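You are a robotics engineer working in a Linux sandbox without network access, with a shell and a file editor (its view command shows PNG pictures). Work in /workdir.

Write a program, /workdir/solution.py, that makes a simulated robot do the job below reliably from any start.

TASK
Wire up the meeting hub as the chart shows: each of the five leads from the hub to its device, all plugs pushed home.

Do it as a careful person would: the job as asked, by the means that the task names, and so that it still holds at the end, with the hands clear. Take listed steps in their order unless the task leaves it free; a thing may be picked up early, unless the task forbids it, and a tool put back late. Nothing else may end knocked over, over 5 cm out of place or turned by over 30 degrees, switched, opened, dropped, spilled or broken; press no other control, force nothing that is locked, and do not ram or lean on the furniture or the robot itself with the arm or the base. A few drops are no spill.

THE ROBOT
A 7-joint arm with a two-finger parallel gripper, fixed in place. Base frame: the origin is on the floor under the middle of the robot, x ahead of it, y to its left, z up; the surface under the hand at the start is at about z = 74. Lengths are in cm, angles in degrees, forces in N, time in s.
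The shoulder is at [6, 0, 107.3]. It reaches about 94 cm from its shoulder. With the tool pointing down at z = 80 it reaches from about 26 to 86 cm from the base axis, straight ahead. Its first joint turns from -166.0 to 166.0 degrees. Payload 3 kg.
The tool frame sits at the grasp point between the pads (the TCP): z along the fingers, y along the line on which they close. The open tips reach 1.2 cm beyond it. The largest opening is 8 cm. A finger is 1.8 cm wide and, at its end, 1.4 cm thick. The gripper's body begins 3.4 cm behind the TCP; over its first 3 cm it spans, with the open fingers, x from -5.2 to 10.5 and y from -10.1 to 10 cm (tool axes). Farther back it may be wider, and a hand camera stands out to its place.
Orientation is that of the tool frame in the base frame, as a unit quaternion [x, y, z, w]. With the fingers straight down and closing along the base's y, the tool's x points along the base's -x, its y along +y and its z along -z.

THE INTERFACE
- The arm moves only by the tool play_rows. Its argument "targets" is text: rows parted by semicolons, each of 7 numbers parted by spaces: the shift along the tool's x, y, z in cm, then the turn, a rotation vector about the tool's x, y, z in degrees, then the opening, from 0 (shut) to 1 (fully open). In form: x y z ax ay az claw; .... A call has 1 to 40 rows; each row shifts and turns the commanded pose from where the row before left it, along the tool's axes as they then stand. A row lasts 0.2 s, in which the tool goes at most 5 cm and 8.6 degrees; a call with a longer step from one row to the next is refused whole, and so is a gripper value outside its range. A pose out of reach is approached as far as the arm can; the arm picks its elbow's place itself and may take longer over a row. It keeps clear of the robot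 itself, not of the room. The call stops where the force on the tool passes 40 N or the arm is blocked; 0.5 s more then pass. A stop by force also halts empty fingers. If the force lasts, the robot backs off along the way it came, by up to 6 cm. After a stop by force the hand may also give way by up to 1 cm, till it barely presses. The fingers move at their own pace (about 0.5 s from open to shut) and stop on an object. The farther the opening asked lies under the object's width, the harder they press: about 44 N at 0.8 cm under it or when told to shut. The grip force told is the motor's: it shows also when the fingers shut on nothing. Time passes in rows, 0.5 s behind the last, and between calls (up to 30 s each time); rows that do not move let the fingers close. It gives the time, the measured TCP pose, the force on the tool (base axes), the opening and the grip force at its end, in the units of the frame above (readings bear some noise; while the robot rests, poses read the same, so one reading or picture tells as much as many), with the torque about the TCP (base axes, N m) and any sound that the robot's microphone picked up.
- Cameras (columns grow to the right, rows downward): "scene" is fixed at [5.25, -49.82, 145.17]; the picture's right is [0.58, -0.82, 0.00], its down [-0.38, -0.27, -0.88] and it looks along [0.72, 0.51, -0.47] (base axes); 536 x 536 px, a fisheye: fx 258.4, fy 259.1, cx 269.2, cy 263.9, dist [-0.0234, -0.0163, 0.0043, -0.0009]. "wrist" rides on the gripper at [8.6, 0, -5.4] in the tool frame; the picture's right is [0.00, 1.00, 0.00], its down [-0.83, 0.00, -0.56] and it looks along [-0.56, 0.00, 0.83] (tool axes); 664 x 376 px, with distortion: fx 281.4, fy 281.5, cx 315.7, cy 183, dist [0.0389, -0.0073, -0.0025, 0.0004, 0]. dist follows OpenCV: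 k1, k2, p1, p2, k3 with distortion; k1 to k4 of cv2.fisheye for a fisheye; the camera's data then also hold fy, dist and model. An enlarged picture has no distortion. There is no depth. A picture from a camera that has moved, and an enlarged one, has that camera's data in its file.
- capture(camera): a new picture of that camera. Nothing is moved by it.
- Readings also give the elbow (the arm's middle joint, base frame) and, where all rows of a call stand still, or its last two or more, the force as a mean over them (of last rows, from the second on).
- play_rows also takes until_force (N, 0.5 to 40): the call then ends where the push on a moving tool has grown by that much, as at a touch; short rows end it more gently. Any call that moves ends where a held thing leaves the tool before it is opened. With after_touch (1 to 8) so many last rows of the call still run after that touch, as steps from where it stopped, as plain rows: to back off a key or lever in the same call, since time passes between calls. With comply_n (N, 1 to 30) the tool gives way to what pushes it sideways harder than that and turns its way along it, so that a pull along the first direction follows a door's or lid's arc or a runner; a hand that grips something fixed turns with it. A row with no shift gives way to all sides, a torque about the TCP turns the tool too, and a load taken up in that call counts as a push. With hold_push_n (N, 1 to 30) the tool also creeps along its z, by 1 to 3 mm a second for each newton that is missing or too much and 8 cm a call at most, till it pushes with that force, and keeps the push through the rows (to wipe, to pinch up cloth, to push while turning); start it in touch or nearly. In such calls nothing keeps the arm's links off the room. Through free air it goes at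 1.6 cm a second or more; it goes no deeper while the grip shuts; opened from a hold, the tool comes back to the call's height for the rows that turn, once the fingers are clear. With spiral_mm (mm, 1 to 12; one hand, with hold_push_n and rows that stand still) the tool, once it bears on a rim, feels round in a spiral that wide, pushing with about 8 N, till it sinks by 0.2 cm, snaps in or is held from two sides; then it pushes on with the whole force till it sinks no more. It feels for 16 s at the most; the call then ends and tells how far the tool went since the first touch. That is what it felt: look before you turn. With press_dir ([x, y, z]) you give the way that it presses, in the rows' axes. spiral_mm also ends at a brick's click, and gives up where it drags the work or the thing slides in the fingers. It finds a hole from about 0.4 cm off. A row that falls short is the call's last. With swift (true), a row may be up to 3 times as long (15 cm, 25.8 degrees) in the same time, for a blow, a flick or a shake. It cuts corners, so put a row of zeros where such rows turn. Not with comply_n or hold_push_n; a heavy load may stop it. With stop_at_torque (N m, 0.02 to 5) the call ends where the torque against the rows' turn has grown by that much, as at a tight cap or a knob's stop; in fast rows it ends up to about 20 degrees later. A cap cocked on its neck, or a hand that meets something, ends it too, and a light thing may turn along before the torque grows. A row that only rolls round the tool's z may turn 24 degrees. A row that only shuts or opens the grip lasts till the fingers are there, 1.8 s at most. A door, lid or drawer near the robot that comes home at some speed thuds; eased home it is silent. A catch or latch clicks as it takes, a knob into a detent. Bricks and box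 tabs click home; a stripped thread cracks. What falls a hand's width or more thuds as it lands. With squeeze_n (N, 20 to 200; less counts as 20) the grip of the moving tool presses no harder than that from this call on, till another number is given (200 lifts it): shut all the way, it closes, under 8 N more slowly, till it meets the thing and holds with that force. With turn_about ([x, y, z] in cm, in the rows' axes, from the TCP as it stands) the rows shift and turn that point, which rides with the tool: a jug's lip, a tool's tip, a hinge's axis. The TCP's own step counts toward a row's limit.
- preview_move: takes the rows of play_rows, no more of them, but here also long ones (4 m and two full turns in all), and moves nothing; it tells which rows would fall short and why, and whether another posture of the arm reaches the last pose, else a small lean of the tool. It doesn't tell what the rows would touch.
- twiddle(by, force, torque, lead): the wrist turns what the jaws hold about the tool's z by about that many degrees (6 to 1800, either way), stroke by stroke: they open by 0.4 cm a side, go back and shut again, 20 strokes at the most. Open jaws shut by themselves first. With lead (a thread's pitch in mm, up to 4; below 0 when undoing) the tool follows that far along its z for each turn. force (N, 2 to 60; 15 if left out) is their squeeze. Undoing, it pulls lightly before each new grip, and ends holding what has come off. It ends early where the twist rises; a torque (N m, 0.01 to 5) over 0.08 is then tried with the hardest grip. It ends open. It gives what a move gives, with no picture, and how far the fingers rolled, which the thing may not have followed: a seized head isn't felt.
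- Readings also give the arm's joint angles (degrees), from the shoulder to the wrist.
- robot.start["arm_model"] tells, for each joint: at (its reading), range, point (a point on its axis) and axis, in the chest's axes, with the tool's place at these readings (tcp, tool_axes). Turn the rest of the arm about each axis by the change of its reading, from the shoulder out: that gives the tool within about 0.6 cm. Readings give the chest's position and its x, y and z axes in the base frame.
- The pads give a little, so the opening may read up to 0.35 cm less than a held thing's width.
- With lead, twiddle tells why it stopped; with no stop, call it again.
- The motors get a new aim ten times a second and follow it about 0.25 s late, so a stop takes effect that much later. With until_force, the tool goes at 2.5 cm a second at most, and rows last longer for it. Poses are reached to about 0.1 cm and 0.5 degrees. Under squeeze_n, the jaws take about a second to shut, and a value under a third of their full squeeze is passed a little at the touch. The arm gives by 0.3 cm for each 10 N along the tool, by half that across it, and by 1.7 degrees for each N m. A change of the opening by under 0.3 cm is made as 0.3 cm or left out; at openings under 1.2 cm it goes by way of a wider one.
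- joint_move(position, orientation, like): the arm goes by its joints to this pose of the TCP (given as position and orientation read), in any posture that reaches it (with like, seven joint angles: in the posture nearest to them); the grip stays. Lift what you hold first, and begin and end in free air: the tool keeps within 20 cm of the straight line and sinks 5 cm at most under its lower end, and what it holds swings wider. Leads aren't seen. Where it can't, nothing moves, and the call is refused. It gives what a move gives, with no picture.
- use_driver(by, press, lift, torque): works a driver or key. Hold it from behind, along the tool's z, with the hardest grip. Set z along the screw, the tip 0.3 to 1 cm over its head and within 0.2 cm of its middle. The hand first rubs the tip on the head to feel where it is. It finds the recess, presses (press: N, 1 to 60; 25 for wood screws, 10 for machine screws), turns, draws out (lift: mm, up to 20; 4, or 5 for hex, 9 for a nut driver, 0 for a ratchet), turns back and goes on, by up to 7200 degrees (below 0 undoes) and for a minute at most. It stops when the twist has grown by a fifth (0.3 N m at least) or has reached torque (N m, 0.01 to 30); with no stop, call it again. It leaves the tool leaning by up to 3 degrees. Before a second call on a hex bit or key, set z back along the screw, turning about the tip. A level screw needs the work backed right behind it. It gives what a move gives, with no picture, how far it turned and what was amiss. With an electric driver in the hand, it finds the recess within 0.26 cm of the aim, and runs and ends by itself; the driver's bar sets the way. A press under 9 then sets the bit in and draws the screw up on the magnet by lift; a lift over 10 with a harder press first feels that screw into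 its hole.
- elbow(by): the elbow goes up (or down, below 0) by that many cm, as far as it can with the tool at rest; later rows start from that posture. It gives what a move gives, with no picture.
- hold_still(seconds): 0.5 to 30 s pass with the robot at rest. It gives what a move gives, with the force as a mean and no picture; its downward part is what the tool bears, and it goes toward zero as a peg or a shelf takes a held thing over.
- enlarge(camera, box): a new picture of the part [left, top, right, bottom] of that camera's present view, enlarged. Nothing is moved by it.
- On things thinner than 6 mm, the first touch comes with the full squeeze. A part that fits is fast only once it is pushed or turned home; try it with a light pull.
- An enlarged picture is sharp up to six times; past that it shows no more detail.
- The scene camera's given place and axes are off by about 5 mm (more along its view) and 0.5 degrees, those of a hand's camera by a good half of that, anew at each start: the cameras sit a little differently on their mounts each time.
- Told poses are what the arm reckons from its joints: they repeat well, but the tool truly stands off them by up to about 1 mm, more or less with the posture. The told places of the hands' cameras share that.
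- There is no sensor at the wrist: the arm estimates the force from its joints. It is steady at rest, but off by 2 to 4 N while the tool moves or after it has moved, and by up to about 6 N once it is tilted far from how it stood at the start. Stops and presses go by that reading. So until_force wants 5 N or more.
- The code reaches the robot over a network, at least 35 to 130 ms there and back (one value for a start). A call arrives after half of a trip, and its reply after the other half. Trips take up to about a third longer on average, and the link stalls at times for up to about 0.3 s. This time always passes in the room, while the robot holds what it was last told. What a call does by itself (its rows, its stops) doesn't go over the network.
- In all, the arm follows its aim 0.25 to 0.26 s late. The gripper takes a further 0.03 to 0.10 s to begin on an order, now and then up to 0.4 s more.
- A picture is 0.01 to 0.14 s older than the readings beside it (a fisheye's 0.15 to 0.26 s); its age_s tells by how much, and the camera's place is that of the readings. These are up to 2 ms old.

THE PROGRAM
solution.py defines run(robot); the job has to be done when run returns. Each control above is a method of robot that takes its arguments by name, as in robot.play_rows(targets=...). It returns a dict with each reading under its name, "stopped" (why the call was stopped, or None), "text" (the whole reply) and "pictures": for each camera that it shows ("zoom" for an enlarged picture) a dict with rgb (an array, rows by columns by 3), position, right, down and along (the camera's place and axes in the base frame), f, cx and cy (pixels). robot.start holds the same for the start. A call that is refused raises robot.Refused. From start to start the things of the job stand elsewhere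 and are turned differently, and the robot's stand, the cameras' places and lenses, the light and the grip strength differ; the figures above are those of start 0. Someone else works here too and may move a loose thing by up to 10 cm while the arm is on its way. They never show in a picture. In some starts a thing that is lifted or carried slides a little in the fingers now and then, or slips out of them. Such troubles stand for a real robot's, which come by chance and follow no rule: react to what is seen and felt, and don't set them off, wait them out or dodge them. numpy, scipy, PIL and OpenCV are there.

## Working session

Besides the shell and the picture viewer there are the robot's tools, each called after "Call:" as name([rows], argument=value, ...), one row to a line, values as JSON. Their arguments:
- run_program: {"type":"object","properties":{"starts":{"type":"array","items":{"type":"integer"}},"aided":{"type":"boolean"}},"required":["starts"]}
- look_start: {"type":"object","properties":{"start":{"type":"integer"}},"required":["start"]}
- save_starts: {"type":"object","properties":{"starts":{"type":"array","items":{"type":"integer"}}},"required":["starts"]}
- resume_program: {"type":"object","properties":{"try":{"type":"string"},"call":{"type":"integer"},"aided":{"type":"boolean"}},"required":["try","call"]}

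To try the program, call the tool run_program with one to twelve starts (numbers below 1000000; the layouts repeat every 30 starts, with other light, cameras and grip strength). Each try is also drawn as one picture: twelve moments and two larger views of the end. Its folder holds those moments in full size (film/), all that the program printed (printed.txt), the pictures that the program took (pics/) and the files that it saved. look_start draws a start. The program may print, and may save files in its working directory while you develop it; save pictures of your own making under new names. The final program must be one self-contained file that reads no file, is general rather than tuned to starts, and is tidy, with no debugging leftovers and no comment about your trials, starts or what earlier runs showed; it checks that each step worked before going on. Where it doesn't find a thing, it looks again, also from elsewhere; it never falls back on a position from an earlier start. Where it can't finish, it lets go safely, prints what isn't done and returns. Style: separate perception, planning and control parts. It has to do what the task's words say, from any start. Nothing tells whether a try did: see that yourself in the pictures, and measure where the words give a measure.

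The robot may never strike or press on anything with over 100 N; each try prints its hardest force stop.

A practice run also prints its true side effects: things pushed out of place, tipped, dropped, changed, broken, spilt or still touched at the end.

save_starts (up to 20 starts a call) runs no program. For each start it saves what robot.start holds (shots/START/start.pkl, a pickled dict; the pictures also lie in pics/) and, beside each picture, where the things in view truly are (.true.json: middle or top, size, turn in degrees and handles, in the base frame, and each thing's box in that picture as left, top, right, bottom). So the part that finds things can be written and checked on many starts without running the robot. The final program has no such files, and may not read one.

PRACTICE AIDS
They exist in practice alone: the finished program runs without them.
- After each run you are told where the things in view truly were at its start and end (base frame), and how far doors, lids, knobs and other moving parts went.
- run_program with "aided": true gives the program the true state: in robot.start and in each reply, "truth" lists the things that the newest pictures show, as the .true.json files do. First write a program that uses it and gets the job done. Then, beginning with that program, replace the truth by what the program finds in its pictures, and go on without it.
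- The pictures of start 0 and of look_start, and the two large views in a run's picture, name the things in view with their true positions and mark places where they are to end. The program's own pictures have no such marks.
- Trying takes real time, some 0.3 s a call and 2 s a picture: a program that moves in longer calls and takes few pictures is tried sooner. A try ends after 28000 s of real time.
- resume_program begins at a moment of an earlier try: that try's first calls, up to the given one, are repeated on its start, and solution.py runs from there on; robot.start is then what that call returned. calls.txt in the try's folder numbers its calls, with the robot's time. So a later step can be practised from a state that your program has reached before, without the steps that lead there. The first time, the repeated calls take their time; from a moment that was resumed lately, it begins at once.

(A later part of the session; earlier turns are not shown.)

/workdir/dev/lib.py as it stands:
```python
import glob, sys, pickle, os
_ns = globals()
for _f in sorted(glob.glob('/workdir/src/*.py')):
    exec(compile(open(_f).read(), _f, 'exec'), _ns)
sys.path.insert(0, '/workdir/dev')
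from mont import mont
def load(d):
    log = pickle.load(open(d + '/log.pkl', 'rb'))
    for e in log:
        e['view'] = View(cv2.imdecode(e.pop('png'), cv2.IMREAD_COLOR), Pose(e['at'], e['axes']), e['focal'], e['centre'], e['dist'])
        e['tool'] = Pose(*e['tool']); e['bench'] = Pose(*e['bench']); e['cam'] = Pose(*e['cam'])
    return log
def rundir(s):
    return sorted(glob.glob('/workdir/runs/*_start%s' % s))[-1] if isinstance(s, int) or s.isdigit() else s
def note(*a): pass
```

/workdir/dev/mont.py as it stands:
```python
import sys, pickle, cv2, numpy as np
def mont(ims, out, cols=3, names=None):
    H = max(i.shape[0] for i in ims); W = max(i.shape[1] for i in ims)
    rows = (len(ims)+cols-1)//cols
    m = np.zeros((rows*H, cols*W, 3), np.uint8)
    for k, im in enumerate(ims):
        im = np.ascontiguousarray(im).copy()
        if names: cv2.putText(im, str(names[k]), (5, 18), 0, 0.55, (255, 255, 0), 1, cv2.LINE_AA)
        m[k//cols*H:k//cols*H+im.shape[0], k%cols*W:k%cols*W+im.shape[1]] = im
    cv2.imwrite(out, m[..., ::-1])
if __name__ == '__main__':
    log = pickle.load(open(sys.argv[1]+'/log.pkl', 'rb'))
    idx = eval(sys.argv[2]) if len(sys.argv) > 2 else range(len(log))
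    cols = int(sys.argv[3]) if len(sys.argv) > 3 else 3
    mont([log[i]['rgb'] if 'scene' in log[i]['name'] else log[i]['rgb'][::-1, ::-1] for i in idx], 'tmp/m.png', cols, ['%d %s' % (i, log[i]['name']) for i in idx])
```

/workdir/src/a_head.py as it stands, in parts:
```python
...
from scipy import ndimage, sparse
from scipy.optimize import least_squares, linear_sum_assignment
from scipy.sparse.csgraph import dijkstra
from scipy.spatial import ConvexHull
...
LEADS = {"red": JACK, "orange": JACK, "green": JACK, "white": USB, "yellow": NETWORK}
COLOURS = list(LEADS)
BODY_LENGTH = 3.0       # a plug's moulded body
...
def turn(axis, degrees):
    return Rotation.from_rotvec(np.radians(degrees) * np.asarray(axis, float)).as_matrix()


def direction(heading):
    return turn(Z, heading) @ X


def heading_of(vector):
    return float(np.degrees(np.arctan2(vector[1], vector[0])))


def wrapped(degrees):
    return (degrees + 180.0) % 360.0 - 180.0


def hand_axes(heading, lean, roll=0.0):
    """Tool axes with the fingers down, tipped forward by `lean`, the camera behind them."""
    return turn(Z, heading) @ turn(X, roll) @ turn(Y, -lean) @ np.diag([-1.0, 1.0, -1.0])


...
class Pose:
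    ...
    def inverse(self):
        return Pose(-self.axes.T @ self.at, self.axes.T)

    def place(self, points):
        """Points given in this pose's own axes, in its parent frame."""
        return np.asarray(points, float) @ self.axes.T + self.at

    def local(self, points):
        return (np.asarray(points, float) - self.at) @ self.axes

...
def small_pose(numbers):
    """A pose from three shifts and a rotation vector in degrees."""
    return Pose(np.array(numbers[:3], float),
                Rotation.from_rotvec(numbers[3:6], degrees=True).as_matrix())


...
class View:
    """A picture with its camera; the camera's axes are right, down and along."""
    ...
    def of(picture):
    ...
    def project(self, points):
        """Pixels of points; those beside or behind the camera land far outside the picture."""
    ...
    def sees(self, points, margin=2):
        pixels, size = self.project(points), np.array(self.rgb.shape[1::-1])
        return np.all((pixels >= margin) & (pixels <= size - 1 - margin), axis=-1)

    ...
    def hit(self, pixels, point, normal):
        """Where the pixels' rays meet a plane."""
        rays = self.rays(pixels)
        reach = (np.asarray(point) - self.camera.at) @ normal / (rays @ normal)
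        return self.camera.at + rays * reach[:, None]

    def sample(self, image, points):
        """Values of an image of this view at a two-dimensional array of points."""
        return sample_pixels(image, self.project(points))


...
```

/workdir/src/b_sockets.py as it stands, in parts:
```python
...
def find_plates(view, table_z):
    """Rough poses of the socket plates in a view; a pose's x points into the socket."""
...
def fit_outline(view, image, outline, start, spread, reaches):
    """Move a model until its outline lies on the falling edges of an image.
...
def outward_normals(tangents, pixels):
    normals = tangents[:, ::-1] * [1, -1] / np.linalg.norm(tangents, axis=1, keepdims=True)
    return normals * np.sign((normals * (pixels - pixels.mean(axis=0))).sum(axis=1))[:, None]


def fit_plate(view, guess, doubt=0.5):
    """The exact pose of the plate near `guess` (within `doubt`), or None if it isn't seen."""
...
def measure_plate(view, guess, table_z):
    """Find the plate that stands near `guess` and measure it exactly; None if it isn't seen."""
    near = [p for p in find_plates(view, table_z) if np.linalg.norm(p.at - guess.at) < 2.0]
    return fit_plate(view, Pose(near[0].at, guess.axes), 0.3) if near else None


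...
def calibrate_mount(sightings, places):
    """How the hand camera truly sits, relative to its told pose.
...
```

View /workdir/tmp/m.png

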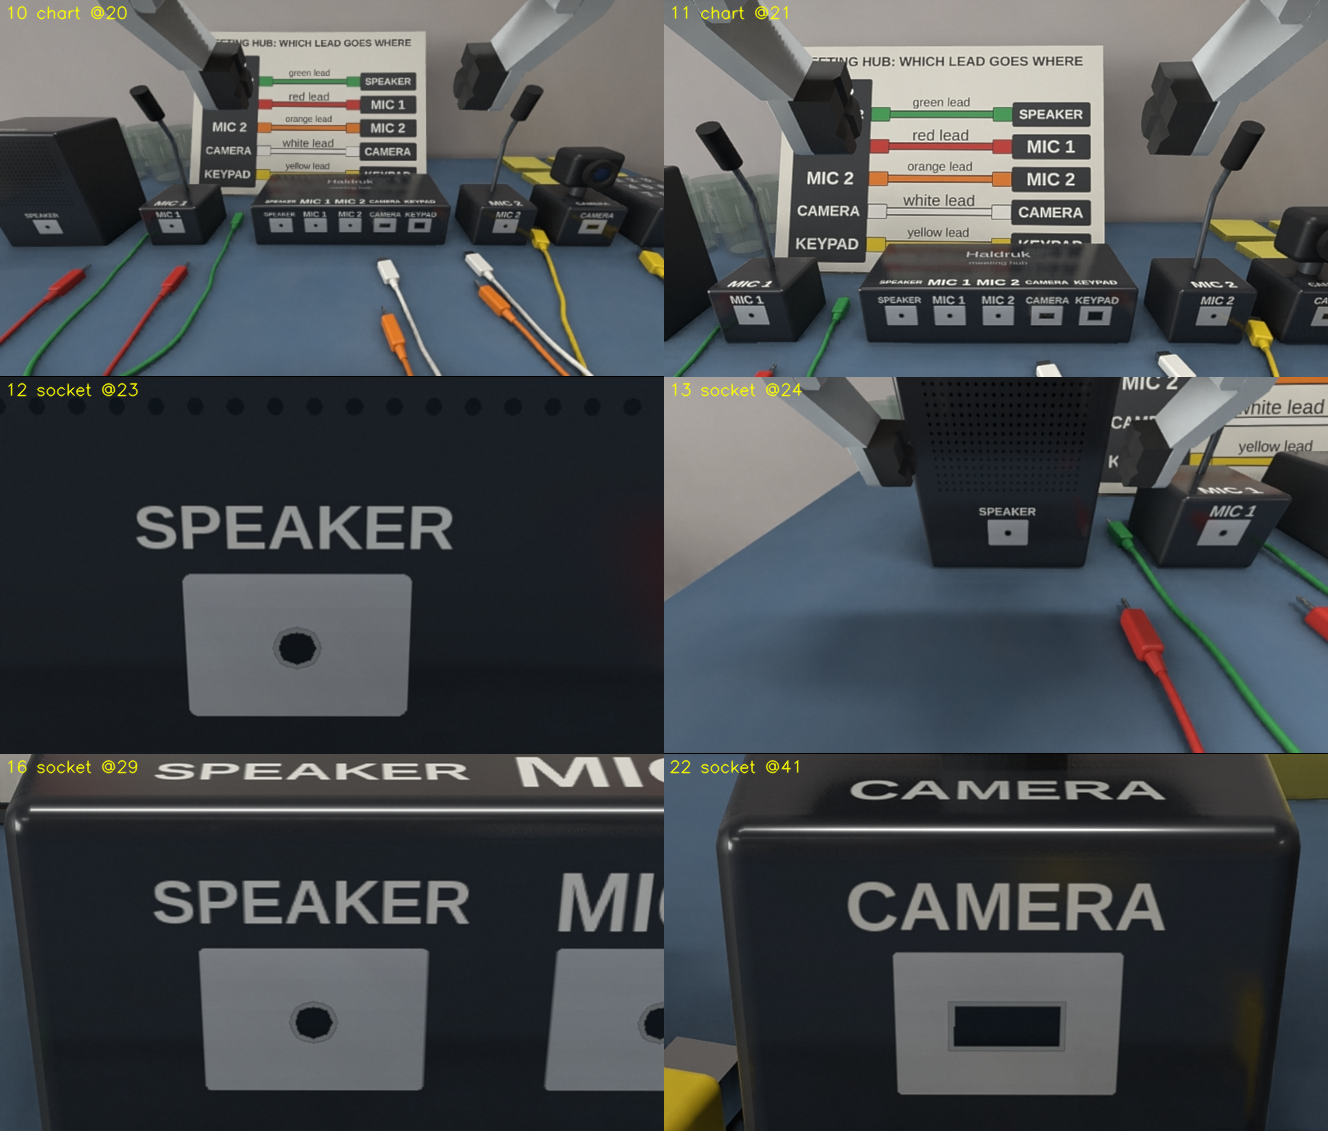

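```bash
cd /workdir/dev && python - <<'E'
from lib import *
import json
d=pickle.load(open('/workdir/shots/0/start.pkl','rb'))
print(d.keys()); 
for j in d['arm_model']['joints'] if 'joints' in d['arm_model'] else d['arm_model']: print(j if not isinstance(j,dict) else j['range'], end=' ')
print()
t=json.load(open(glob.glob('/workdir/shots/0/pics/*scene.true.json')[0]))
print(json.dumps(t)[:1500])
log=load(rundir(143)); print(str(log[27]['truth'])[:600])
E
```

```text
dict_keys(['stopped', 'text', 't', 'position', 'orientation', 'wrist_force', 'ft_torque', 'gripper_width', 'grip_force', 'joint angles', 'elbow', 'chest position', 'chest axes', 'pictures', 'arm_model'])
at range point axis slides tcp tool_axes 
{"time_s": 0.0, "things": [{"name": "green lead", "centre": [42.4, 36.7, 74.3], "corners": [[34.8, 33.1, 74.6], [53.9, 31.0, 74.6], [54.2, 42.0, 74.6], [34.3, 40.6, 74.2]], "top_z": 74.6, "box": [137, 302, 186, 336]}, {"name": "green plug", "centre": [56.7, 42.0, 74.6], "size": [1.2, 1.2, 5.4], "yaw": -91.0, "tilt": 90, "foot_top_z": [74.0, 75.2]}, {"name": "green plug", "centre": [56.4, 31.0, 74.6], "size": [1.2, 1.2, 5.4], "yaw": -91.0, "tilt": 90, "foot_top_z": [74.0, 75.2]}, {"name": "red lead", "centre": [47.8, 48.8, 74.3], "corners": [[40.5, 43.5, 74.2], [60.6, 46.4, 74.6], [57.6, 56.9, 74.6], [39.1, 50.1, 74.2]], "top_z": 74.6, "box": [136, 290, 176, 320]}, {"name": "red plug", "centre": [60.0, 57.6, 74.6], "size": [1.2, 1.2, 5.4], "yaw": -74.0, "tilt": 90, "foot_top_z": [74.0, 75.2]}, {"name": "red plug", "centre": [63.0, 47.0, 74.6], "size": [1.2, 1.2, 5.4], "yaw": -76.0, "tilt": 90, "foot_top_z": [74.0, 75.2]}, {"name": "orange lead", "centre": [37.2, 14.2, 74.3], "corners": [[30.3, 9.3, 74.2], [49.0, 9.2, 74.6], [48.5, 20.2, 74.6], [28.8, 17.6, 74.2]], "top_z":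 74.6, "box": [155, 327, 212, 374]}, {"name": "orange plug", "centre": [51.0, 20.3, 74.6], "size": [1.2, 1.2, 5.4], "yaw": -88.0, "tilt": 90, "foot_top_z": [74.0, 75.2]}, {"name": "orange plug", "centre": [51.5, 9.3, 74.6], "size": [1.2, 1.2, 5.4], "yaw": -88.0, "tilt": 90, "foot_top_z": [74.0, 75.2]}, {"name": "white lead", "centre": [43.9, 29.2, 74.2], "corners": [[37.0, 24.2, 74.2], [56.2, 25.6, 74.5], [54
[{'name': 'green lead', 'centre': [59.4, 25.8, 74.3], 'corners': [[52.2, 21.3, 74.5], [71.4, 21.5, 74.6], [70.5, 32.4, 74.6], [51.2, 29.1, 74.3]], 'top_z': 74.6}, {'name': 'green plug', 'centre': [73.0, 32.7, 74.6], 'size': [1.2, 1.2, 5.4], 'yaw': -85.0, 'tilt': 90, 'foot_top_z': [74.0, 75.2]}, {'name': 'green plug', 'centre': [73.9, 21.7, 74.6], 'size': [1.2, 1.2, 5.4], 'yaw': -85.0, 'tilt': 90, 'foot_top_z': [74.0, 75.2]}, {'name': 'red lead', 'centre': [47.5, 29.2, 74.3], 'corners': [[39.2, 25.6, 74.2], [59.3, 24.0, 74.6], [59.0, 34.9, 74.6], [39.8, 32.8, 74.2]], 'top_z': 74.6}, {'name': 'r
```

```bash
cd /workdir/dev && python - <<'E'
from lib import *
import json, collections
d=pickle.load(open('/workdir/shots/0/start.pkl','rb'))
print(d['arm_model']['range'])
R=collections.defaultdict(list); T=[]
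for s in glob.glob('/workdir/shots/*'):
    d=pickle.load(open(s+'/start.pkl','rb')); v=View.of(d['pictures']['wrist'])
    t=json.load(open(glob.glob(s+'/pics/*wrist.true.json')[0]))
    for th in t['things']:
        if th['name'].endswith('plug'):
            c=np.array(th['centre']); c[2]+=0.5
            if not v.sees(c,12): continue
            u,w=v.project(c).round().astype(int)
            if w>250: continue
            p=v.rgb[w,u].astype(float); box=v.rgb[max(w-25,0):w+25,max(u-25,0):u+25].reshape(-1,3); tb=np.median(box,0)
            hs=cv2.cvtColor(np.float32([[p,tb]])/255,cv2.COLOR_RGB2HSV)[0]
            R[th['name']].append(np.r_[(hs[0,0]+60)%360-60,hs[0,1:],p/tb]); T.append(np.r_[hs[1],tb])
np.set_printoptions(precision=2,suppress=True,linewidth=150)
for k,v in R.items(): print(k,len(v)); print(np.percentile(v,[0,10,50,90,100],axis=0))
print(np.percentile(T,[0,10,50,90,100],axis=0))
E
```

```text
[[-164.0, 164.0], [-99.0, 99.0], [-164.0, 164.0], [6.0, 174.0], [-164.0, 164.0], [-33.0, 179.0], [-209.0, 119.0]]
green plug 46
[[122.47   0.08   0.23   0.57   0.77   0.5 ]
 [126.67   0.4    0.34   0.73   1.07   0.64]
 [133.5    0.56   0.51   0.82   1.47   0.71]
 [168.14   0.6    0.6    1.02   1.72   1.  ]
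 [213.56   0.62   0.69   2.64   2.62   2.45]]
orange plug 56
[[ 6.32  0.21  0.36  1.2   0.84  0.25]
 [23.56  0.68  0.6   2.48  1.16  0.32]
 [25.78  0.8   0.77  2.71  1.23  0.4 ]
 [27.47  0.85  0.91  2.96  1.37  0.58]
 [28.85  0.86  0.95  3.82  2.01  0.81]]
white plug 61
[[ 15.     0.     0.59   2.32   1.92   1.56]
 [ 27.69   0.03   0.71   2.66   2.14   1.71]
 [ 45.     0.07   0.8    2.85   2.29   1.84]
 [198.     0.12   0.93   3.02   2.4    1.97]
 [280.     0.19   1.     3.43   2.68   2.21]]
yellow plug 46
[[45.76  0.55  0.6   2.29  1.55  0.3 ]
 [46.85  0.7   0.63  2.52  1.84  0.34]
 [48.25  0.78  0.74  2.73  1.92  0.44]
 [51.6   0.83  0.86  3.03  2.1   0.66]
 [53.33  0.84  0.93  3.77  2.98  0.79]]
red plug 33
[[-60.     0.15   0.13   0.65   0.52   0.37]
 [-15.19   0.22   0.36   1.03   0.53   0.4 ]
 [  2.75   0.69   0.6    2.2    0.65   0.52]
 [166.06   0.76   0.74   2.55   1.01   0.99]
 [272.31   0.79   0.87   2.72   1.08   1.09]]
[[ 70.91   0.08   0.19  43.    48.    47.  ]
 [196.83   0.19   0.3   55.    67.    76.  ]
 [208.24   0.29   0.39  71.    87.    98.5 ]
 [214.11   0.36   0.49  86.45 105.9  125.  ]
 [246.67   0.44   0.64 100.   123.   163.  ]]
```

```bash
cd /workdir && cat > src/d_leads.py <<'E'


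# ======================================================================================
# Perception: leads and plugs
# ======================================================================================

def hue_of(rgb):
    """Hue in degrees from -60 to 300, so that the reds lie together."""
    return (cv2.cvtColor(np.float32(rgb), cv2.COLOR_RGB2HSV)[..., 0] + 60) % 360 - 60


def sort_colours(rgb, seen):
    """Masks of the bare table and of each lead's colour in a picture of the table top.

    Colours are taken relative to the table round about, which cancels shadows and colour cast.
    """
    rgb = rgb.astype(np.float32) + 1
    relative = rgb / np.median(rgb[seen], axis=0).astype(np.float32)
    light = relative.mean(axis=2)
    bare = seen & (np.ptp(relative, axis=2) < 0.22 * light) & (light > 0.4) & (light < 1.7)
    weight = cv2.blur(bare.astype(np.float32), (41, 41)) + 1e-3
    relative /= ((cv2.blur(light * bare, (41, 41)) + 1e-3) / weight)[..., None]
    hue, chroma, peak = hue_of(relative), np.ptp(relative, axis=2), relative.max(axis=2)
    white = (relative.min(axis=2) > 1.15) & (peak > 1.6) & (chroma < 0.55 * peak)
    warm = ~white & (chroma > 0.65) & (chroma > 0.45 * peak)
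    masks = {"red": warm & (hue > -20) & (hue <= 13),
             "orange": warm & (hue > 13) & (hue <= 30),
             "yellow": warm & (hue > 30) & (hue <= 60),
             "green": (chroma > 0.27) & (hue > 80) & (hue < 150),
             "white": white}
    return bare, {colour: mask & seen for colour, mask in masks.items()}


def without_specks(mask, least_cells):
    _, labels, stats, _ = cv2.connectedComponentsWithStats(mask.astype(np.uint8))
    return mask & (stats[:, cv2.CC_STAT_AREA] >= least_cells)[labels]


def disc(radius):
    return cv2.getStructuringElement(cv2.MORPH_ELLIPSE, (2 * radius + 1, 2 * radius + 1))


def morphed(mask, operation, radius):
    return cv2.morphologyEx(mask.astype(np.uint8), operation, disc(radius)).astype(bool)


def beside_fingers(view, points):
    """Which points the open fingers don't hide."""
    q = view.camera.local(points)
    return (q[..., 1] < 0.24 * q[..., 2]) | (np.abs(q[..., 0]) < 0.3 * q[..., 2])


class TableMap:
    """The table before the sockets as seen from above, with a mask for each lead."""

    STEP = 0.1
    HEIGHT = 0.5        # of the plane that the pictures are laid on

    def __init__(self, views, low, high):
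        self.low = np.array(low[:2], float)
        xs = np.arange(low[0], min(high[0], -0.1), self.STEP)
        ys = np.arange(low[1], high[1], self.STEP)
        self.points = np.stack(np.meshgrid(xs, ys, [self.HEIGHT], indexing="ij"), -1)[:, :, 0]
        shape = self.points.shape[:2]
        nearest, bare = np.full(shape, np.inf), np.zeros(shape, bool)
        leads = {colour: np.zeros(shape, bool) for colour in COLOURS}
        for view in views:
            seen = view.sees(self.points) & beside_fingers(view, self.points)
            aside = np.abs(self.points[..., 1] - view.camera.at[1])
            better = seen & (aside < nearest)
            if better.any():
                table, masks = sort_colours(view.sample(view.rgb, self.points), seen)
                nearest[better], bare[better] = aside[better], table[better]
                for colour in COLOURS:
                    leads[colour][better] = masks[colour][better]
        self.table = self._outline(bare)
        self.leads = {c: without_specks(mask & self.table, 12) for c, mask in leads.items()}

    @staticmethod
    def _outline(bare):
        """The whole table top: what its bare parts enclose."""
        table = np.zeros(bare.shape, np.uint8)
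        cells = np.argwhere(without_specks(morphed(bare, cv2.MORPH_OPEN, 3), 400))
        if len(cells):
            cv2.fillConvexPoly(table, cv2.convexHull(cells[:, ::-1].astype(np.int32)), 1)
        return table.astype(bool)

    def others(self, colour):
        return np.any([mask for name, mask in self.leads.items() if name != colour], axis=0)

    def read(self, layer, points):
        """A layer's values at points; zero outside the map."""
        cells = (np.asarray(points)[..., :2] - self.low) / self.STEP
        return ndimage.map_coordinates(np.asarray(layer, np.float32), np.moveaxis(cells, -1, 0),
                                       order=1)


def area(along, across, step=0.15):
    """Points that fill a level rectangle, given by its two ranges."""
    xs, ys = (np.linspace(a, b, int(round((b - a) / step)) + 1) for a, b in (along, across))
    return np.stack(np.meshgrid(xs, ys, [0.0]), -1).reshape(-1, 3)


def mirrored(points):
    return np.vstack([points, points * [1, -1, 1]])


def plug_template(kind, slack):
    """Points round the middle of a plug's body, and what its colour counts at each."""
    half, side = BODY_LENGTH / 2, kind.width / 2
    parts = [(area((-half + 0.1, half - 0.1), (-side + 0.1, side - 0.1), 0.25), 1.0),
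             (mirrored(area((-half, half), (side + slack / 2, side + slack / 2 + 0.3), 0.3)), -0.6),
             (area((half + slack, half + slack + 0.9), (-side, side), 0.3), -0.6),
             (mirrored(area((-half - slack - 0.5, -half - slack), (0.6, side + 0.1), 0.2)), -0.15),
             (area((-half - 2.0, -half - 0.4), (0, 0), 0.2), 0.2)]
    return (np.vstack([points for points, _ in parts]),
            np.concatenate([np.full(len(points), w / len(points)) for points, w in parts]))


def find_plugs(table, colour, slack):
    """Poses of the plugs of one colour, the clearest first. A plug's pose lies in the middle of
    its body, with x toward the tip. `slack` allows for the slant of the pictures."""
    kind, own, others = LEADS[colour], table.leads[colour], table.others(colour)
    points, weights = plug_template(kind, slack)
    covered = others & morphed(own, cv2.MORPH_CLOSE, 5)
    layer = cv2.GaussianBlur(np.float32(own | covered), (0, 0), 1.0)
    thick = cv2.blur(layer, (11, 11)) > 0.72

    def scores(places, heading):
        return table.read(layer, places[..., None, :] + points @ turn(Z, heading).T) @ weights

    places, headings, plugs = table.points[::2, ::2][thick[::2, ::2]], np.arange(0, 360, 10), []
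    rough = np.array([scores(places, heading) for heading in headings])
    while len(plugs) < 3 and rough.size and rough.max() > 0.6:
        row, column = np.unravel_index(np.argmax(rough), rough.shape)
        start = np.r_[places[column, :2], headings[row]]
        best = minimize(lambda n: -scores(np.r_[n[:2], 0], n[2]), start, method="Nelder-Mead",
                        options={"initial_simplex": start + np.diag([0.2, 0.2, 5, 0])[:, :3],
                                 "xatol": 0.02, "fatol": 1e-3})
        if -best.fun > 0.78:
            plugs.append(Pose(np.r_[best.x[:2], kind.height / 2], turn(Z, best.x[2])))
        rough[:, np.linalg.norm(places[:, :2] - best.x[:2], axis=1) < 1.3] = 0
    return [plug for i, plug in enumerate(plugs)
            if not any(np.all(np.abs(p.local(plug.at)[:2]) < (3, 1)) for p in plugs[:i])]


class Cord:
    """Ways along one lead on a map; they may pass under other leads and over short gaps."""

    COARSE = 2          # map cells a step

    def __init__(self, table, colour):
        own = table.leads[colour]
        region = morphed(own, cv2.MORPH_DILATE, 9)
        _, labels = cv2.connectedComponents(region.astype(np.uint8))
        sizes = np.bincount(labels[own], minlength=labels.max() + 1)
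        region &= (sizes >= 150)[labels]
        pick = np.s_[::self.COARSE, ::self.COARSE]
        region, middle = region[pick], cv2.GaussianBlur(np.float32(own), (0, 0), 1.5)[pick]
        index = np.cumsum(region).reshape(region.shape) - 1
        cells, cost = np.argwhere(region), 1 / (0.15 + middle[region])
        self.points, self.on_lead = table.points[pick][region], middle[region] > 0.45
        starts, ends, costs = [], [], []
        for step in ((0, 1), (1, 0), (1, 1), (1, -1)):
            near = cells + step
            inside = np.flatnonzero(np.all((near >= 0) & (near < region.shape), axis=1))
            inside = inside[region[tuple(near[inside].T)]]
            starts.append(inside)
            ends.append(index[tuple(near[inside].T)])
            costs.append(np.hypot(*step) * (cost[inside] + cost[ends[-1]]))
        self.graph = sparse.csr_matrix(
            (np.concatenate(costs), (np.concatenate(starts), np.concatenate(ends))),
            shape=(len(cells), len(cells)))

    def way_from(self, place):
        """Points along the lead from the part nearest to `place` to its far end."""
        if not self.on_lead.any():
            return np.zeros((0, 3))
        apart = np.linalg.norm(self.points[:, :2] - place[:2], axis=1)
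        first = int(np.argmin(np.where(self.on_lead, apart, np.inf)))
        cost, before = dijkstra(self.graph, False, first, return_predecessors=True)
        way = [int(np.argmax(np.where(self.on_lead & np.isfinite(cost), cost, -1)))]
        while way[-1] != first:
            way.append(before[way[-1]])
        return ndimage.gaussian_filter1d(self.points[way[::-1]], 1.5, axis=0, mode="nearest")

    def ends(self):
        """Both ends of each separate stretch of the lead."""
        _, pieces = connected_components(self.graph, directed=False)
        ends = []
        for piece in np.unique(pieces[self.on_lead]):
            way = self.way_from(self.way_from(self.points[self.on_lead & (pieces == piece)][0])[-1])
            ends += [way[0], way[-1]]
        return ends


def plug_corners(kind):
    """Points on the rounded corners of a plug's body, in the plug's own axes."""
    radius = 0.15
    signs = np.array([[x, y, z] for x in (-1, 1) for y in (-1, 1) for z in (-1, 1)])
    ball = np.array([turn(Z, a) @ turn(Y, -b) @ X for a in (0, 30, 60, 90) for b in (0, 30, 60, 90)])
    core = np.array([BODY_LENGTH, kind.width, kind.height]) / 2 - radius
    return (signs[:, None] * (core + radius * ball)).reshape(-1, 3)


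def colour_image(view, colour):
    """An image that is bright where a view shows one lead's colour."""
    red, green, blue = np.moveaxis(cv2.GaussianBlur(np.float32(view.rgb), (0, 0), 0.8), 2, 0)
    if colour == "white":
        return np.sqrt(np.minimum(red, blue))
    lead = green - (red + blue) / 2 if colour == "green" else red - blue
    return 100 * np.maximum(lead, 0) / (red + green + blue + 60)


def fit_plug(view, colour, guess, spread, reaches):
    """Fit a plug's body to its outline. `spread` tells how far it may be from `guess`, in
    shifts along and turns about its own axes. Gives the pose and the share of outline found."""
    corners = plug_corners(LEADS[colour])

    def outline(numbers):
        pixels = view.project((guess @ small_pose(numbers)).place(corners))
        ring = ConvexHull(pixels).vertices
        ring = np.r_[ring, ring[0]]
        sides = np.diff(pixels[ring], axis=0)
        run = np.r_[0, np.cumsum(np.linalg.norm(sides, axis=1))]
        stations = np.linspace(0, run[-1], 120, endpoint=False)
        rim = np.column_stack([np.interp(stations, run, corners[ring, k]) for k in range(3)])

        def points(trial):
            return (guess @ small_pose(trial)).place(rim)

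        tangents = sides[np.searchsorted(run, stations, side="right") - 1]
        return points, outward_normals(tangents, view.project(points(numbers)))

    numbers, share = fit_outline(view, colour_image(view, colour), outline, np.zeros(6),
                                 np.array(spread), reaches)
    return guess @ small_pose(numbers), share
E
sed -i 's/^from scipy.optimize import least_squares, linear_sum_assignment/from scipy.optimize import least_squares, linear_sum_assignment, minimize/; s/^from scipy.sparse.csgraph import dijkstra/from scipy.sparse.csgraph import connected_components, dijkstra/' src/a_head.py
cat >> dev/lib.py <<'E'
PAL = dict(red=(255,40,40), orange=(255,150,0), green=(0,220,0), white=(255,255,255), yellow=(240,240,0))
def draw_map(t, k=1):
    im = np.zeros(t.table.shape + (3,), np.uint8); im[t.table] = (40,50,80)
    for c, m in t.leads.items(): im[m] = PAL[c]
    return cv2.resize(im[::-1, ::-1], None, fx=k, fy=k, interpolation=cv2.INTER_NEAREST)
def map_px(t, p, k=1):
    c = (np.asarray(p)[..., :2] - t.low) / t.STEP
    return np.round((np.array(t.table.shape) - 0.5 - c)[..., ::-1] * k).astype(np.int32)
def true_plugs(e):
    out = []
    for th in e['truth'] or []:
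        if th['name'].endswith('plug'):
            c = th['name'].split()[0]; h = th['yaw'] + 90
            p = Pose(np.array(th['centre']) + direction(h) * (1.0 - LEADS[c].tip) / 2, turn(Z, h))
            out.append((c, e['bench'].inverse() @ p, th))
    return out
E
cat > dev/t2.py <<'E'
from lib import *
import time
ims=[]
for s in sys.argv[1:]:
    log=load(rundir(s)); es=[e for e in log if e['name']=='survey'][:5]
    t0=time.time(); t=TableMap([e['view'] for e in es],(-33,-56),(0,56)); print('map',time.time()-t0)
    im=draw_map(t); tr=sum([true_plugs(e) for e in es],[])
    for c in COLOURS:
        for p in find_plugs(t,c,0.7):
            q=min([q for cc,q,_ in tr if cc==c],key=lambda q:np.linalg.norm(q.at-p.at))
            print(c,p.at.round(1),q.local(p.at).round(2),round(wrapped(heading_of(p.axes[:,0])-heading_of(q.axes[:,0]))))
            cv2.arrowedLine(im,map_px(t,p.at),map_px(t,p.place([3,0,0])),(255,0,255),1)
        cd=Cord(t,c); en=cd.ends()
        for e in en: cv2.circle(im,map_px(t,e),6,(0,255,255),1)
        if en: cv2.polylines(im,[map_px(t,cd.way_from(en[0]))],False,(0,0,0),1)
    print(time.time()-t0); ims.append(im)
mont(ims,'/workdir/tmp/m.png',1)
E
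cd dev && python t2.py 143 132
```

```text
map 0.9629576206207275
red [-7.4 33.   0.6] [-0.08 -0.31  0.  ] -2
red [-7.1 21.9  0.6] [-0.11 -0.42  0.  ] 0
orange [-13.8  -0.7   0.6] [-0.22 -0.22  0.  ] -1
orange [-10.1 -11.3   0.6] [-0.29 -0.27  0.  ] 0
white [-6.  -1.3  0.5] [-0.33 -0.24  0.  ] -1
white [ -4.7 -12.1   0.5] [-0.4  -0.37  0.  ] -1
yellow [ -4.2 -32.    0.6] [-0.16 -0.47  0.05] 2
yellow [ -1.5 -21.3   0.6] [-2.09 -0.39  0.05] -1
1.2657873630523682
map 0.968358039855957
red [-8.7 33.7  0.6] [-0.07 -0.12  0.  ] 0
orange [-8.   1.6  0.6] [-0.02 -0.05  0.  ] 0
orange [-7.  -9.4  0.6] [-0.08 -0.06  0.  ] 0
green [-7.6 22.5  0.6] [-0.04 -0.09  0.  ] 1
green [-14.   13.6   0.6] [-0.01 -0.1   0.  ] 0
white [-9.3 -3.3  0.5] [ 0.04 -0.11  0.  ] 0
white [-6.   7.8  0.5] [ 0.03 -0.08  0.  ] 1
yellow [-13.  -36.7   0.6] [ 0.02 -0.08  0.05] 0
yellow [ -6.4 -27.8   0.6] [-0.01 -0.04  0.05] 1
1.3174517154693604
```

View /workdir/tmp/m.png

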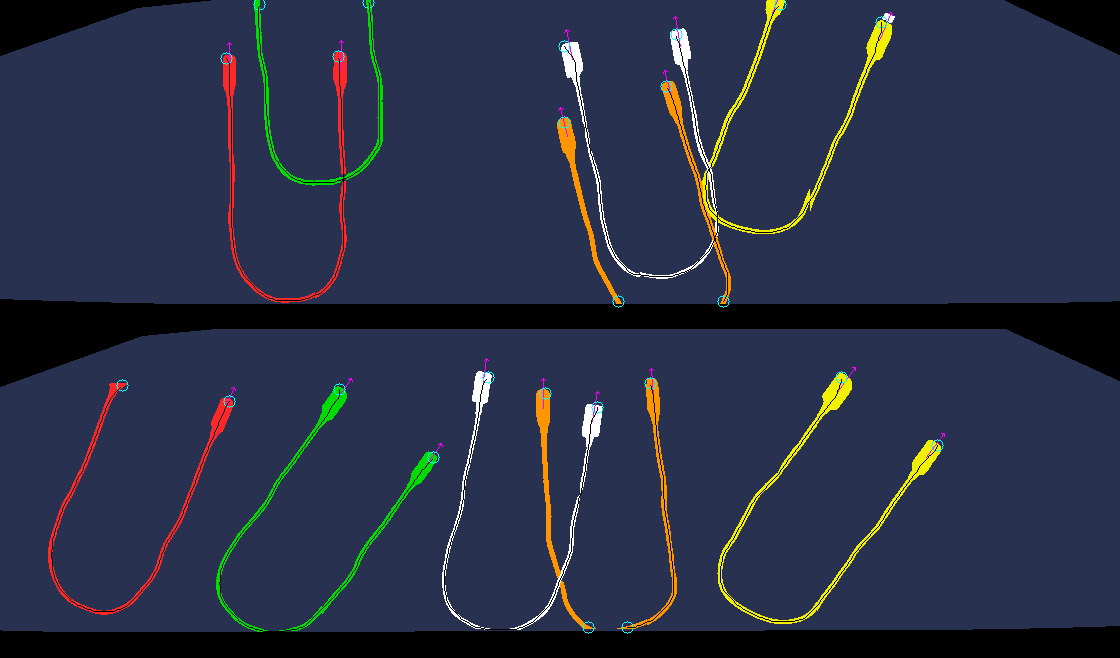

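```bash
cd /workdir/dev && cat > t3.py <<'E'
from lib import *
np.set_printoptions(precision=2,suppress=True,linewidth=150)
for s in sys.argv[1:]:
    log=load(rundir(s)); told=log[0]['cam']; 
    print(s,'told',told.at, 'mount',(told.inverse()@log[-1]['cam']).at)
    obs=[]
    for e in log[10:]:
        v=e['view']
        if v.focal[0]>400: continue
        for c,p,th in true_plugs(e):
            if p.at[0]>-2 or not v.sees(p.at,25) or not beside_fingers(v,p.place([[0,2,0],[0,-2,0]])).all(): continue
            q,share=fit_plug(v,c,p,[.5,.5,.01,.1,.1,3],(6,3,2))
            if share>0.6: obs.append((e['tool'],v.camera,q.at,p.at))
    def res(n):
        out=[]
        for tool,cam,q,p in obs:
            seen=cam.local(q); t=(tool@told@small_pose(n)).local(p); out+=list(t[:2]-seen[:2]*t[2]/seen[2])
        return np.array(out)
    r=least_squares(res,np.zeros(6),loss='soft_l1',f_scale=0.05)
    print(len(obs),'true mount',r.x,'rms',np.median(abs(r.fun)), 'uncal',np.median(abs(res(np.zeros(6)))))
    # camera told vs. start
    for i in (0,3,5,7,12,25): print(i,(log[i]['tool'].inverse()@log[i]['view'].camera).at, end=' ')
    print()
E
python t3.py 143 132
```

```text
143 told [ 8.63 -0.08 -5.46] mount [ 0.48 -0.3  -0.17]
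22 true mount [ 0.49 -0.05 -0.68  0.16  0.15  0.14] rms 0.02820228605625763 uncal 0.3198795293271406
0 [ 8.56 -0.06 -5.49] 3 [ 8.63 -0.05 -5.45] 5 [ 8.57 -0.04 -5.47] 7 [ 8.6  -0.08 -5.46] 12 [ 8.93  0.38 -5.46] 25 [ 8.93  0.46 -5.46] 
132 told [ 8.59 -0.05 -5.48] mount [-0.18  0.12 -0.09]
43 true mount [-0.12  0.44 -0.14  0.62 -0.01 -0.5 ] rms 0.04683733398269441 uncal 0.13611230082275272
0 [ 8.61 -0.07 -5.45] 3 [ 8.64 -0.05 -5.49] 5 [ 8.59 -0.08 -5.49] 7 [ 8.61 -0.07 -5.46] 12 [ 8.51 -0.24 -5.6 ] 25 [ 8.56 -0.24 -5.61] 
```

```bash
cd /workdir/dev && cat > t4.py <<'E'
from lib import *
np.set_printoptions(precision=3,suppress=True,linewidth=150)
log=load(rundir(143))
for i in (0,1,3,12,13,22,23,24):
    e=log[i]; c=e['cam'].inverse()@e['tool'].inverse()@e['view'].camera
    print(i,c.at,Rotation.from_matrix(c.axes).as_rotvec(degrees=True),e['view'].focal,e['view'].centre, e['view'].distortion)
for a,b in ((12,13),(14,15),(22,23)):
    p=measure_plate(log[a]['view'],find_plates(log[a]['view'],0)[0],0); q=fit_plate(log[b]['view'],p,0.2)
    s=log[b]['view'].camera.local(p.at); t=log[b]['view'].camera.local(q.at); print(s,t, s[:2]-t[:2]*s[2]/t[2])
E
python t4.py; ls ../runs/008_start143/pics | head -5; cat ../runs/008_start143/pics/$(ls ../runs/008_start143/pics | grep zoom.json | head -1)
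```

```text
0 [0.021 0.071 0.014] [0.135 0.002 0.061] [658.9 658.9] [767.9 227.1] [0. 0. 0. 0. 0.]
1 [0.021 0.071 0.014] [0.127 0.025 0.068] [465.2 465.2] [330.9 211.8] [0. 0. 0. 0. 0.]
3 [ 0.033 -0.008  0.007] [ 0.002 -0.044  0.059] [690.2 690.2] [332.5 110.9] [0. 0. 0. 0. 0.]
12 [-0.018  0.058  0.   ] [ 0.066 -0.038 -0.109] [1585.3 1585.3] [ 341.6 -101.6] [0. 0. 0. 0. 0.]
13 [-0.018  0.052 -0.008] [ 0.053 -0.008 -0.118] [281.4 281.5] [315.7 183. ] [ 0.039 -0.007 -0.003  0.     0.   ]
22 [0.013 0.046 0.016] [ 0.029 -0.016  0.052] [1585.3 1585.3] [347.3 -90.1] [0. 0. 0. 0. 0.]
23 [0.013 0.046 0.016] [ 0.029 -0.011  0.055] [281.4 281.5] [315.7 183. ] [ 0.039 -0.007 -0.003  0.     0.   ]
24 [0.04  0.032 0.013] [ 0.053 -0.063 -0.001] [1608.8 1608.8] [347.5 -91.5] [0. 0. 0. 0. 0.]
[ 0.291  2.603 19.843] [ 0.259  2.569 19.737] [0.031 0.02 ]
[ 0.296  2.661 19.901] [ 0.266  2.615 19.79 ] [0.028 0.031]
[-0.343  2.426 19.741] [-0.367  2.39  19.678] [0.025 0.029]
000_scene.json
000_scene.png
000_wrist.json
000_wrist.png
002_zoom.json
{"position": [34.42, -0.01, 105.53], "right": [0.0005, 1.0, -0.0013], "down": [0.6921, 0.0006, 0.7218], "along": [0.7218, -0.0013, -0.6921], "f": 658.9, "cx": 767.9, "cy": 227.1, "age_s": 0.019}
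```

```bash
cd /workdir/dev && cat > t3.py <<'E'
from lib import *
np.set_printoptions(precision=2,suppress=True,linewidth=150)
def pr(m): return np.r_[m.at,Rotation.from_matrix(m.axes).as_rotvec(degrees=True)]
for s in sys.argv[1:]:
    log=load(rundir(s)); told=log[0]['cam']; B=log[-1]['bench']
    for e in log:
        v=e['view']; v.centre=v.centre-0.5
        m=told.inverse()@e['cam']; toB=B.inverse()@e['bench']
        e['told']=toB@v.camera@m.inverse(); v.camera=e['told']@(told.inverse()@log[-1]['cam']); e['tool']=toB@e['tool']
    obs=[]
    for e in log[10:]:
        v=e['view']
        if v.focal[0]>400: continue
        for c,p,th in true_plugs(e):
            if p.at[0]>-2 or not v.sees(p.at,25) or not beside_fingers(v,p.place([[0,2,0],[0,-2,0]])).all(): continue
            q,share=fit_plug(v,c,p,[.5,.5,.01,.1,.1,3],(6,3,2))
            if share>0.6: obs.append((e['told'],v.camera,q.at,p.at))
    def res(m):
        out=[]
        for tc,cam,q,p in obs:
            seen=cam.local(q); t=(tc@m).local(p); out+=list(t[:2]-seen[:2]*t[2]/seen[2])
        return np.array(out)
    r=least_squares(lambda n:res(small_pose(n)),np.zeros(6),loss='soft_l1',f_scale=0.05)
    print(s,len(obs),'true mount',r.x,'rms',np.std(r.fun).round(3))
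    row=[]
    for e in log:
        if e['name']=='socket' and e['view'].focal[0]>1000:
            v=e['view']; c=v.hit([[332,230]],np.zeros(3),X)[0]
            row.append(measure_plate(v,Pose(c,np.eye(3)),0))
    for name,rng in (('orbit',range(3,10)),('all',range(0,25)),('+survey',range(0,30))):
      for mode in ('told','tool'):
        S=[]
        for i in rng:
            e=log[i]; v=e['view']
            for k,g in enumerate(row):
                if not beside_fingers(v,g.at[None]+np.array([[0,2,2],[0,-2,2]])).all(): continue
                p=fit_plate(v,g,0.5)
                if p: S.append((e['told'] if mode=='told' else e['tool']@told,k,v.camera.local(p.at)))
        m,miss=calibrate_mount(S,[p.at for p in row]); rr=res(m).reshape(-1,2)
        print(name,mode,len(S),pr(m),round(miss,3),'plug err',rr.mean(0),rr.std(0))
E
python t3.py 143 132
```

```text
143 24 true mount [ 0.45 -0.19 -0.61  0.01  0.03  0.12] rms 0.039
orbit told 33 [ 0.44 -0.31 -0.18  0.17 -0.54 -0.  ] 0.014 plug err [0.37 0.21] [0.26 0.12]
orbit tool 33 [ 0.46 -0.18 -0.12  0.52 -0.66  0.06] 0.029 plug err [0.43 0.27] [0.29 0.14]
all told 83 [ 0.41 -0.35 -0.68  0.15 -0.38  0.16] 0.025 plug err [0.31 0.24] [0.08 0.04]
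all tool 83 [ 0.32 -0.34 -0.67  0.24 -0.35  0.27] 0.032 plug err [0.37 0.28] [0.08 0.06]
+survey told 91 [ 0.36 -0.35 -0.64  0.14 -0.28  0.12] 0.026 plug err [0.29 0.23] [0.07 0.04]
+survey tool 91 [ 0.28 -0.34 -0.67  0.22 -0.24  0.2 ] 0.035 plug err [0.35 0.27] [0.07 0.04]
132 42 true mount [-0.15  0.42 -0.14  0.69 -0.04 -0.39] rms 0.107
orbit told 33 [-0.2   0.08 -0.09  0.27 -0.02 -0.24] 0.02 plug err [0.02 0.09] [0.08 0.14]
orbit tool 33 [-0.23  0.19 -0.06  0.59 -0.08 -0.19] 0.015 plug err [0.1  0.15] [0.1  0.13]
all told 80 [-0.21  0.18 -0.36  0.4  -0.05 -0.48] 0.026 plug err [0.04 0.07] [0.18 0.12]
all tool 80 [-0.24  0.19 -0.35  0.54 -0.12 -0.51] 0.019 plug err [0.11 0.13] [0.17 0.11]
+survey told 88 [-0.21  0.16 -0.17  0.42 -0.05 -0.52] 0.024 plug err [0.05 0.1 ] [0.09 0.13]
+survey tool 88 [-0.24  0.2  -0.22  0.58 -0.12 -0.57] 0.018 plug err [0.12 0.15] [0.11 0.13]/workdir/src/b_sockets.py:111: RuntimeWarning: invalid value encountered in divide
  normals = tangents[:, ::-1] * [1, -1] / np.linalg.norm(tangents, axis=1, keepdims=True)
```

```bash
cd /workdir/dev && cat > t4.py <<'E'
from lib import *
np.set_printoptions(precision=2,suppress=True,linewidth=150)
cam=load(rundir(143))[0]['cam']
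hub=[np.array([0,y,3.]) for y in (8.8,4.4,0,-4.4,-8.8)]
def vp(lean,heading,roll,d,aside):
    axes=hand_axes(heading,lean); sight=axes@cam.axes@turn(X,-6)@Z
    axes=turn(sight,roll)@axes
    return Pose(hub[2]+aside*Y-d*sight-axes@cam.at,axes)
def old(h,l,r,d):
    axes=hand_axes(h,l,r); sight=axes@cam.axes@turn(X,-6)@Z
    return Pose(hub[2]-d*sight-axes@cam.at,axes)
rng=np.random.default_rng(0)
def test(P):
    E=[]
    for _ in range(25):
        m=small_pose(rng.normal(size=6)*[.25,.25,.35,.3,.3,.3]); S=[]
        for p in P:
            true=p@small_pose(rng.normal(size=6)*[.04,.04,.04,.05,.05,.05])@cam@m
            S+=[(p@cam,k,true.local(h)) for k,h in enumerate(hub)]
        c,_=calibrate_mount(S,hub); e=m.inverse()@c
        E.append(np.r_[e.at,Rotation.from_matrix(e.axes).as_rotvec(degrees=True),e.place([0,0,32])-[0,0,32]])
    print(np.std(E,axis=0))
test([old(*a) for a in [(0, 8, 0, 26), (30, 8, 15, 26), (30, 26, -12, 22), (0, 26, 0, 20), (-30, 26, 12, 22), (-30, 8, -15, 26), (0, 15, 0, 20)]])
for L in ([(10,0,0,38,0),(10,0,60,32,0),(10,0,-60,32,0),(0,0,0,32,14),(0,0,0,32,-14),(25,0,0,19,0),(20,30,0,22,0),(20,-30,0,22,0)],
          [(10,0,0,42,0),(10,0,70,32,0),(10,0,-70,32,0),(15,0,0,25,12),(15,0,0,25,-12),(25,0,0,19,0),(20,40,0,24,0),(20,-40,0,24,0)],
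          [(10,0,0,42,0),(10,-20,70,32,0),(10,20,-70,32,0),(15,0,0,25,12),(15,0,0,25,-12),(25,0,0,19,0)],
          [(10,0,0,42,0),(10,0,70,32,0),(10,0,-70,32,0),(15,-25,0,25,12),(15,25,0,25,-12),(25,0,0,19,0)]):
    P=[vp(*a) for a in L]; test(P); print([(p.at.round(0).tolist(),round(np.degrees(np.arccos(-p.axes[2,2]))),round(heading_of(p.axes[:,1])-90)) for p in P])
E
python t4.py
```

```text
[0.18 0.14 0.16 0.21 0.37 0.24 0.07 0.07 0.16]
[0.06 0.09 0.11 0.18 0.12 0.13 0.03 0.03 0.11]
[([-20.0, 0.0, 23.0], 10, 0), ([-16.0, -3.0, 18.0], 43, -48), ([-16.0, 3.0, 18.0], 43, 48), ([-12.0, 14.0, 22.0], 0, 0), ([-12.0, -14.0, 22.0], 0, 0), ([-7.0, 0.0, 10.0], 25, 0), ([-8.0, -5.0, 12.0], 20, 30), ([-8.0, 5.0, 12.0], 20, -30)]
[0.07 0.08 0.07 0.14 0.13 0.12 0.03 0.03 0.07]
[([-23.0, 0.0, 26.0], 10, 0), ([-16.0, -3.0, 18.0], 49, -60), ([-17.0, 3.0, 18.0], 49, 60), ([-11.0, 12.0, 14.0], 15, 0), ([-11.0, -12.0, 14.0], 15, 0), ([-7.0, 0.0, 10.0], 25, 0), ([-8.0, -7.0, 13.0], 20, 40), ([-8.0, 7.0, 13.0], 20, -40)]
[0.08 0.1  0.25 0.15 0.12 0.18 0.04 0.04 0.25]
[([-23.0, 0.0, 26.0], 10, 0), ([-16.0, 3.0, 18.0], 49, -80), ([-16.0, -3.0, 18.0], 49, 80), ([-11.0, 12.0, 14.0], 15, 0), ([-11.0, -12.0, 14.0], 15, 0), ([-7.0, 0.0, 10.0], 25, 0)]
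[0.08 0.09 0.35 0.18 0.13 0.16 0.03 0.04 0.35]
[([-23.0, 0.0, 26.0], 10, 0), ([-16.0, -3.0, 18.0], 49, -60), ([-17.0, 3.0, 18.0], 49, 60), ([-10.0, 17.0, 14.0], 15, -25), ([-10.0, -16.0, 14.0], 15, 25), ([-7.0, 0.0, 10.0], 25, 0)]
```

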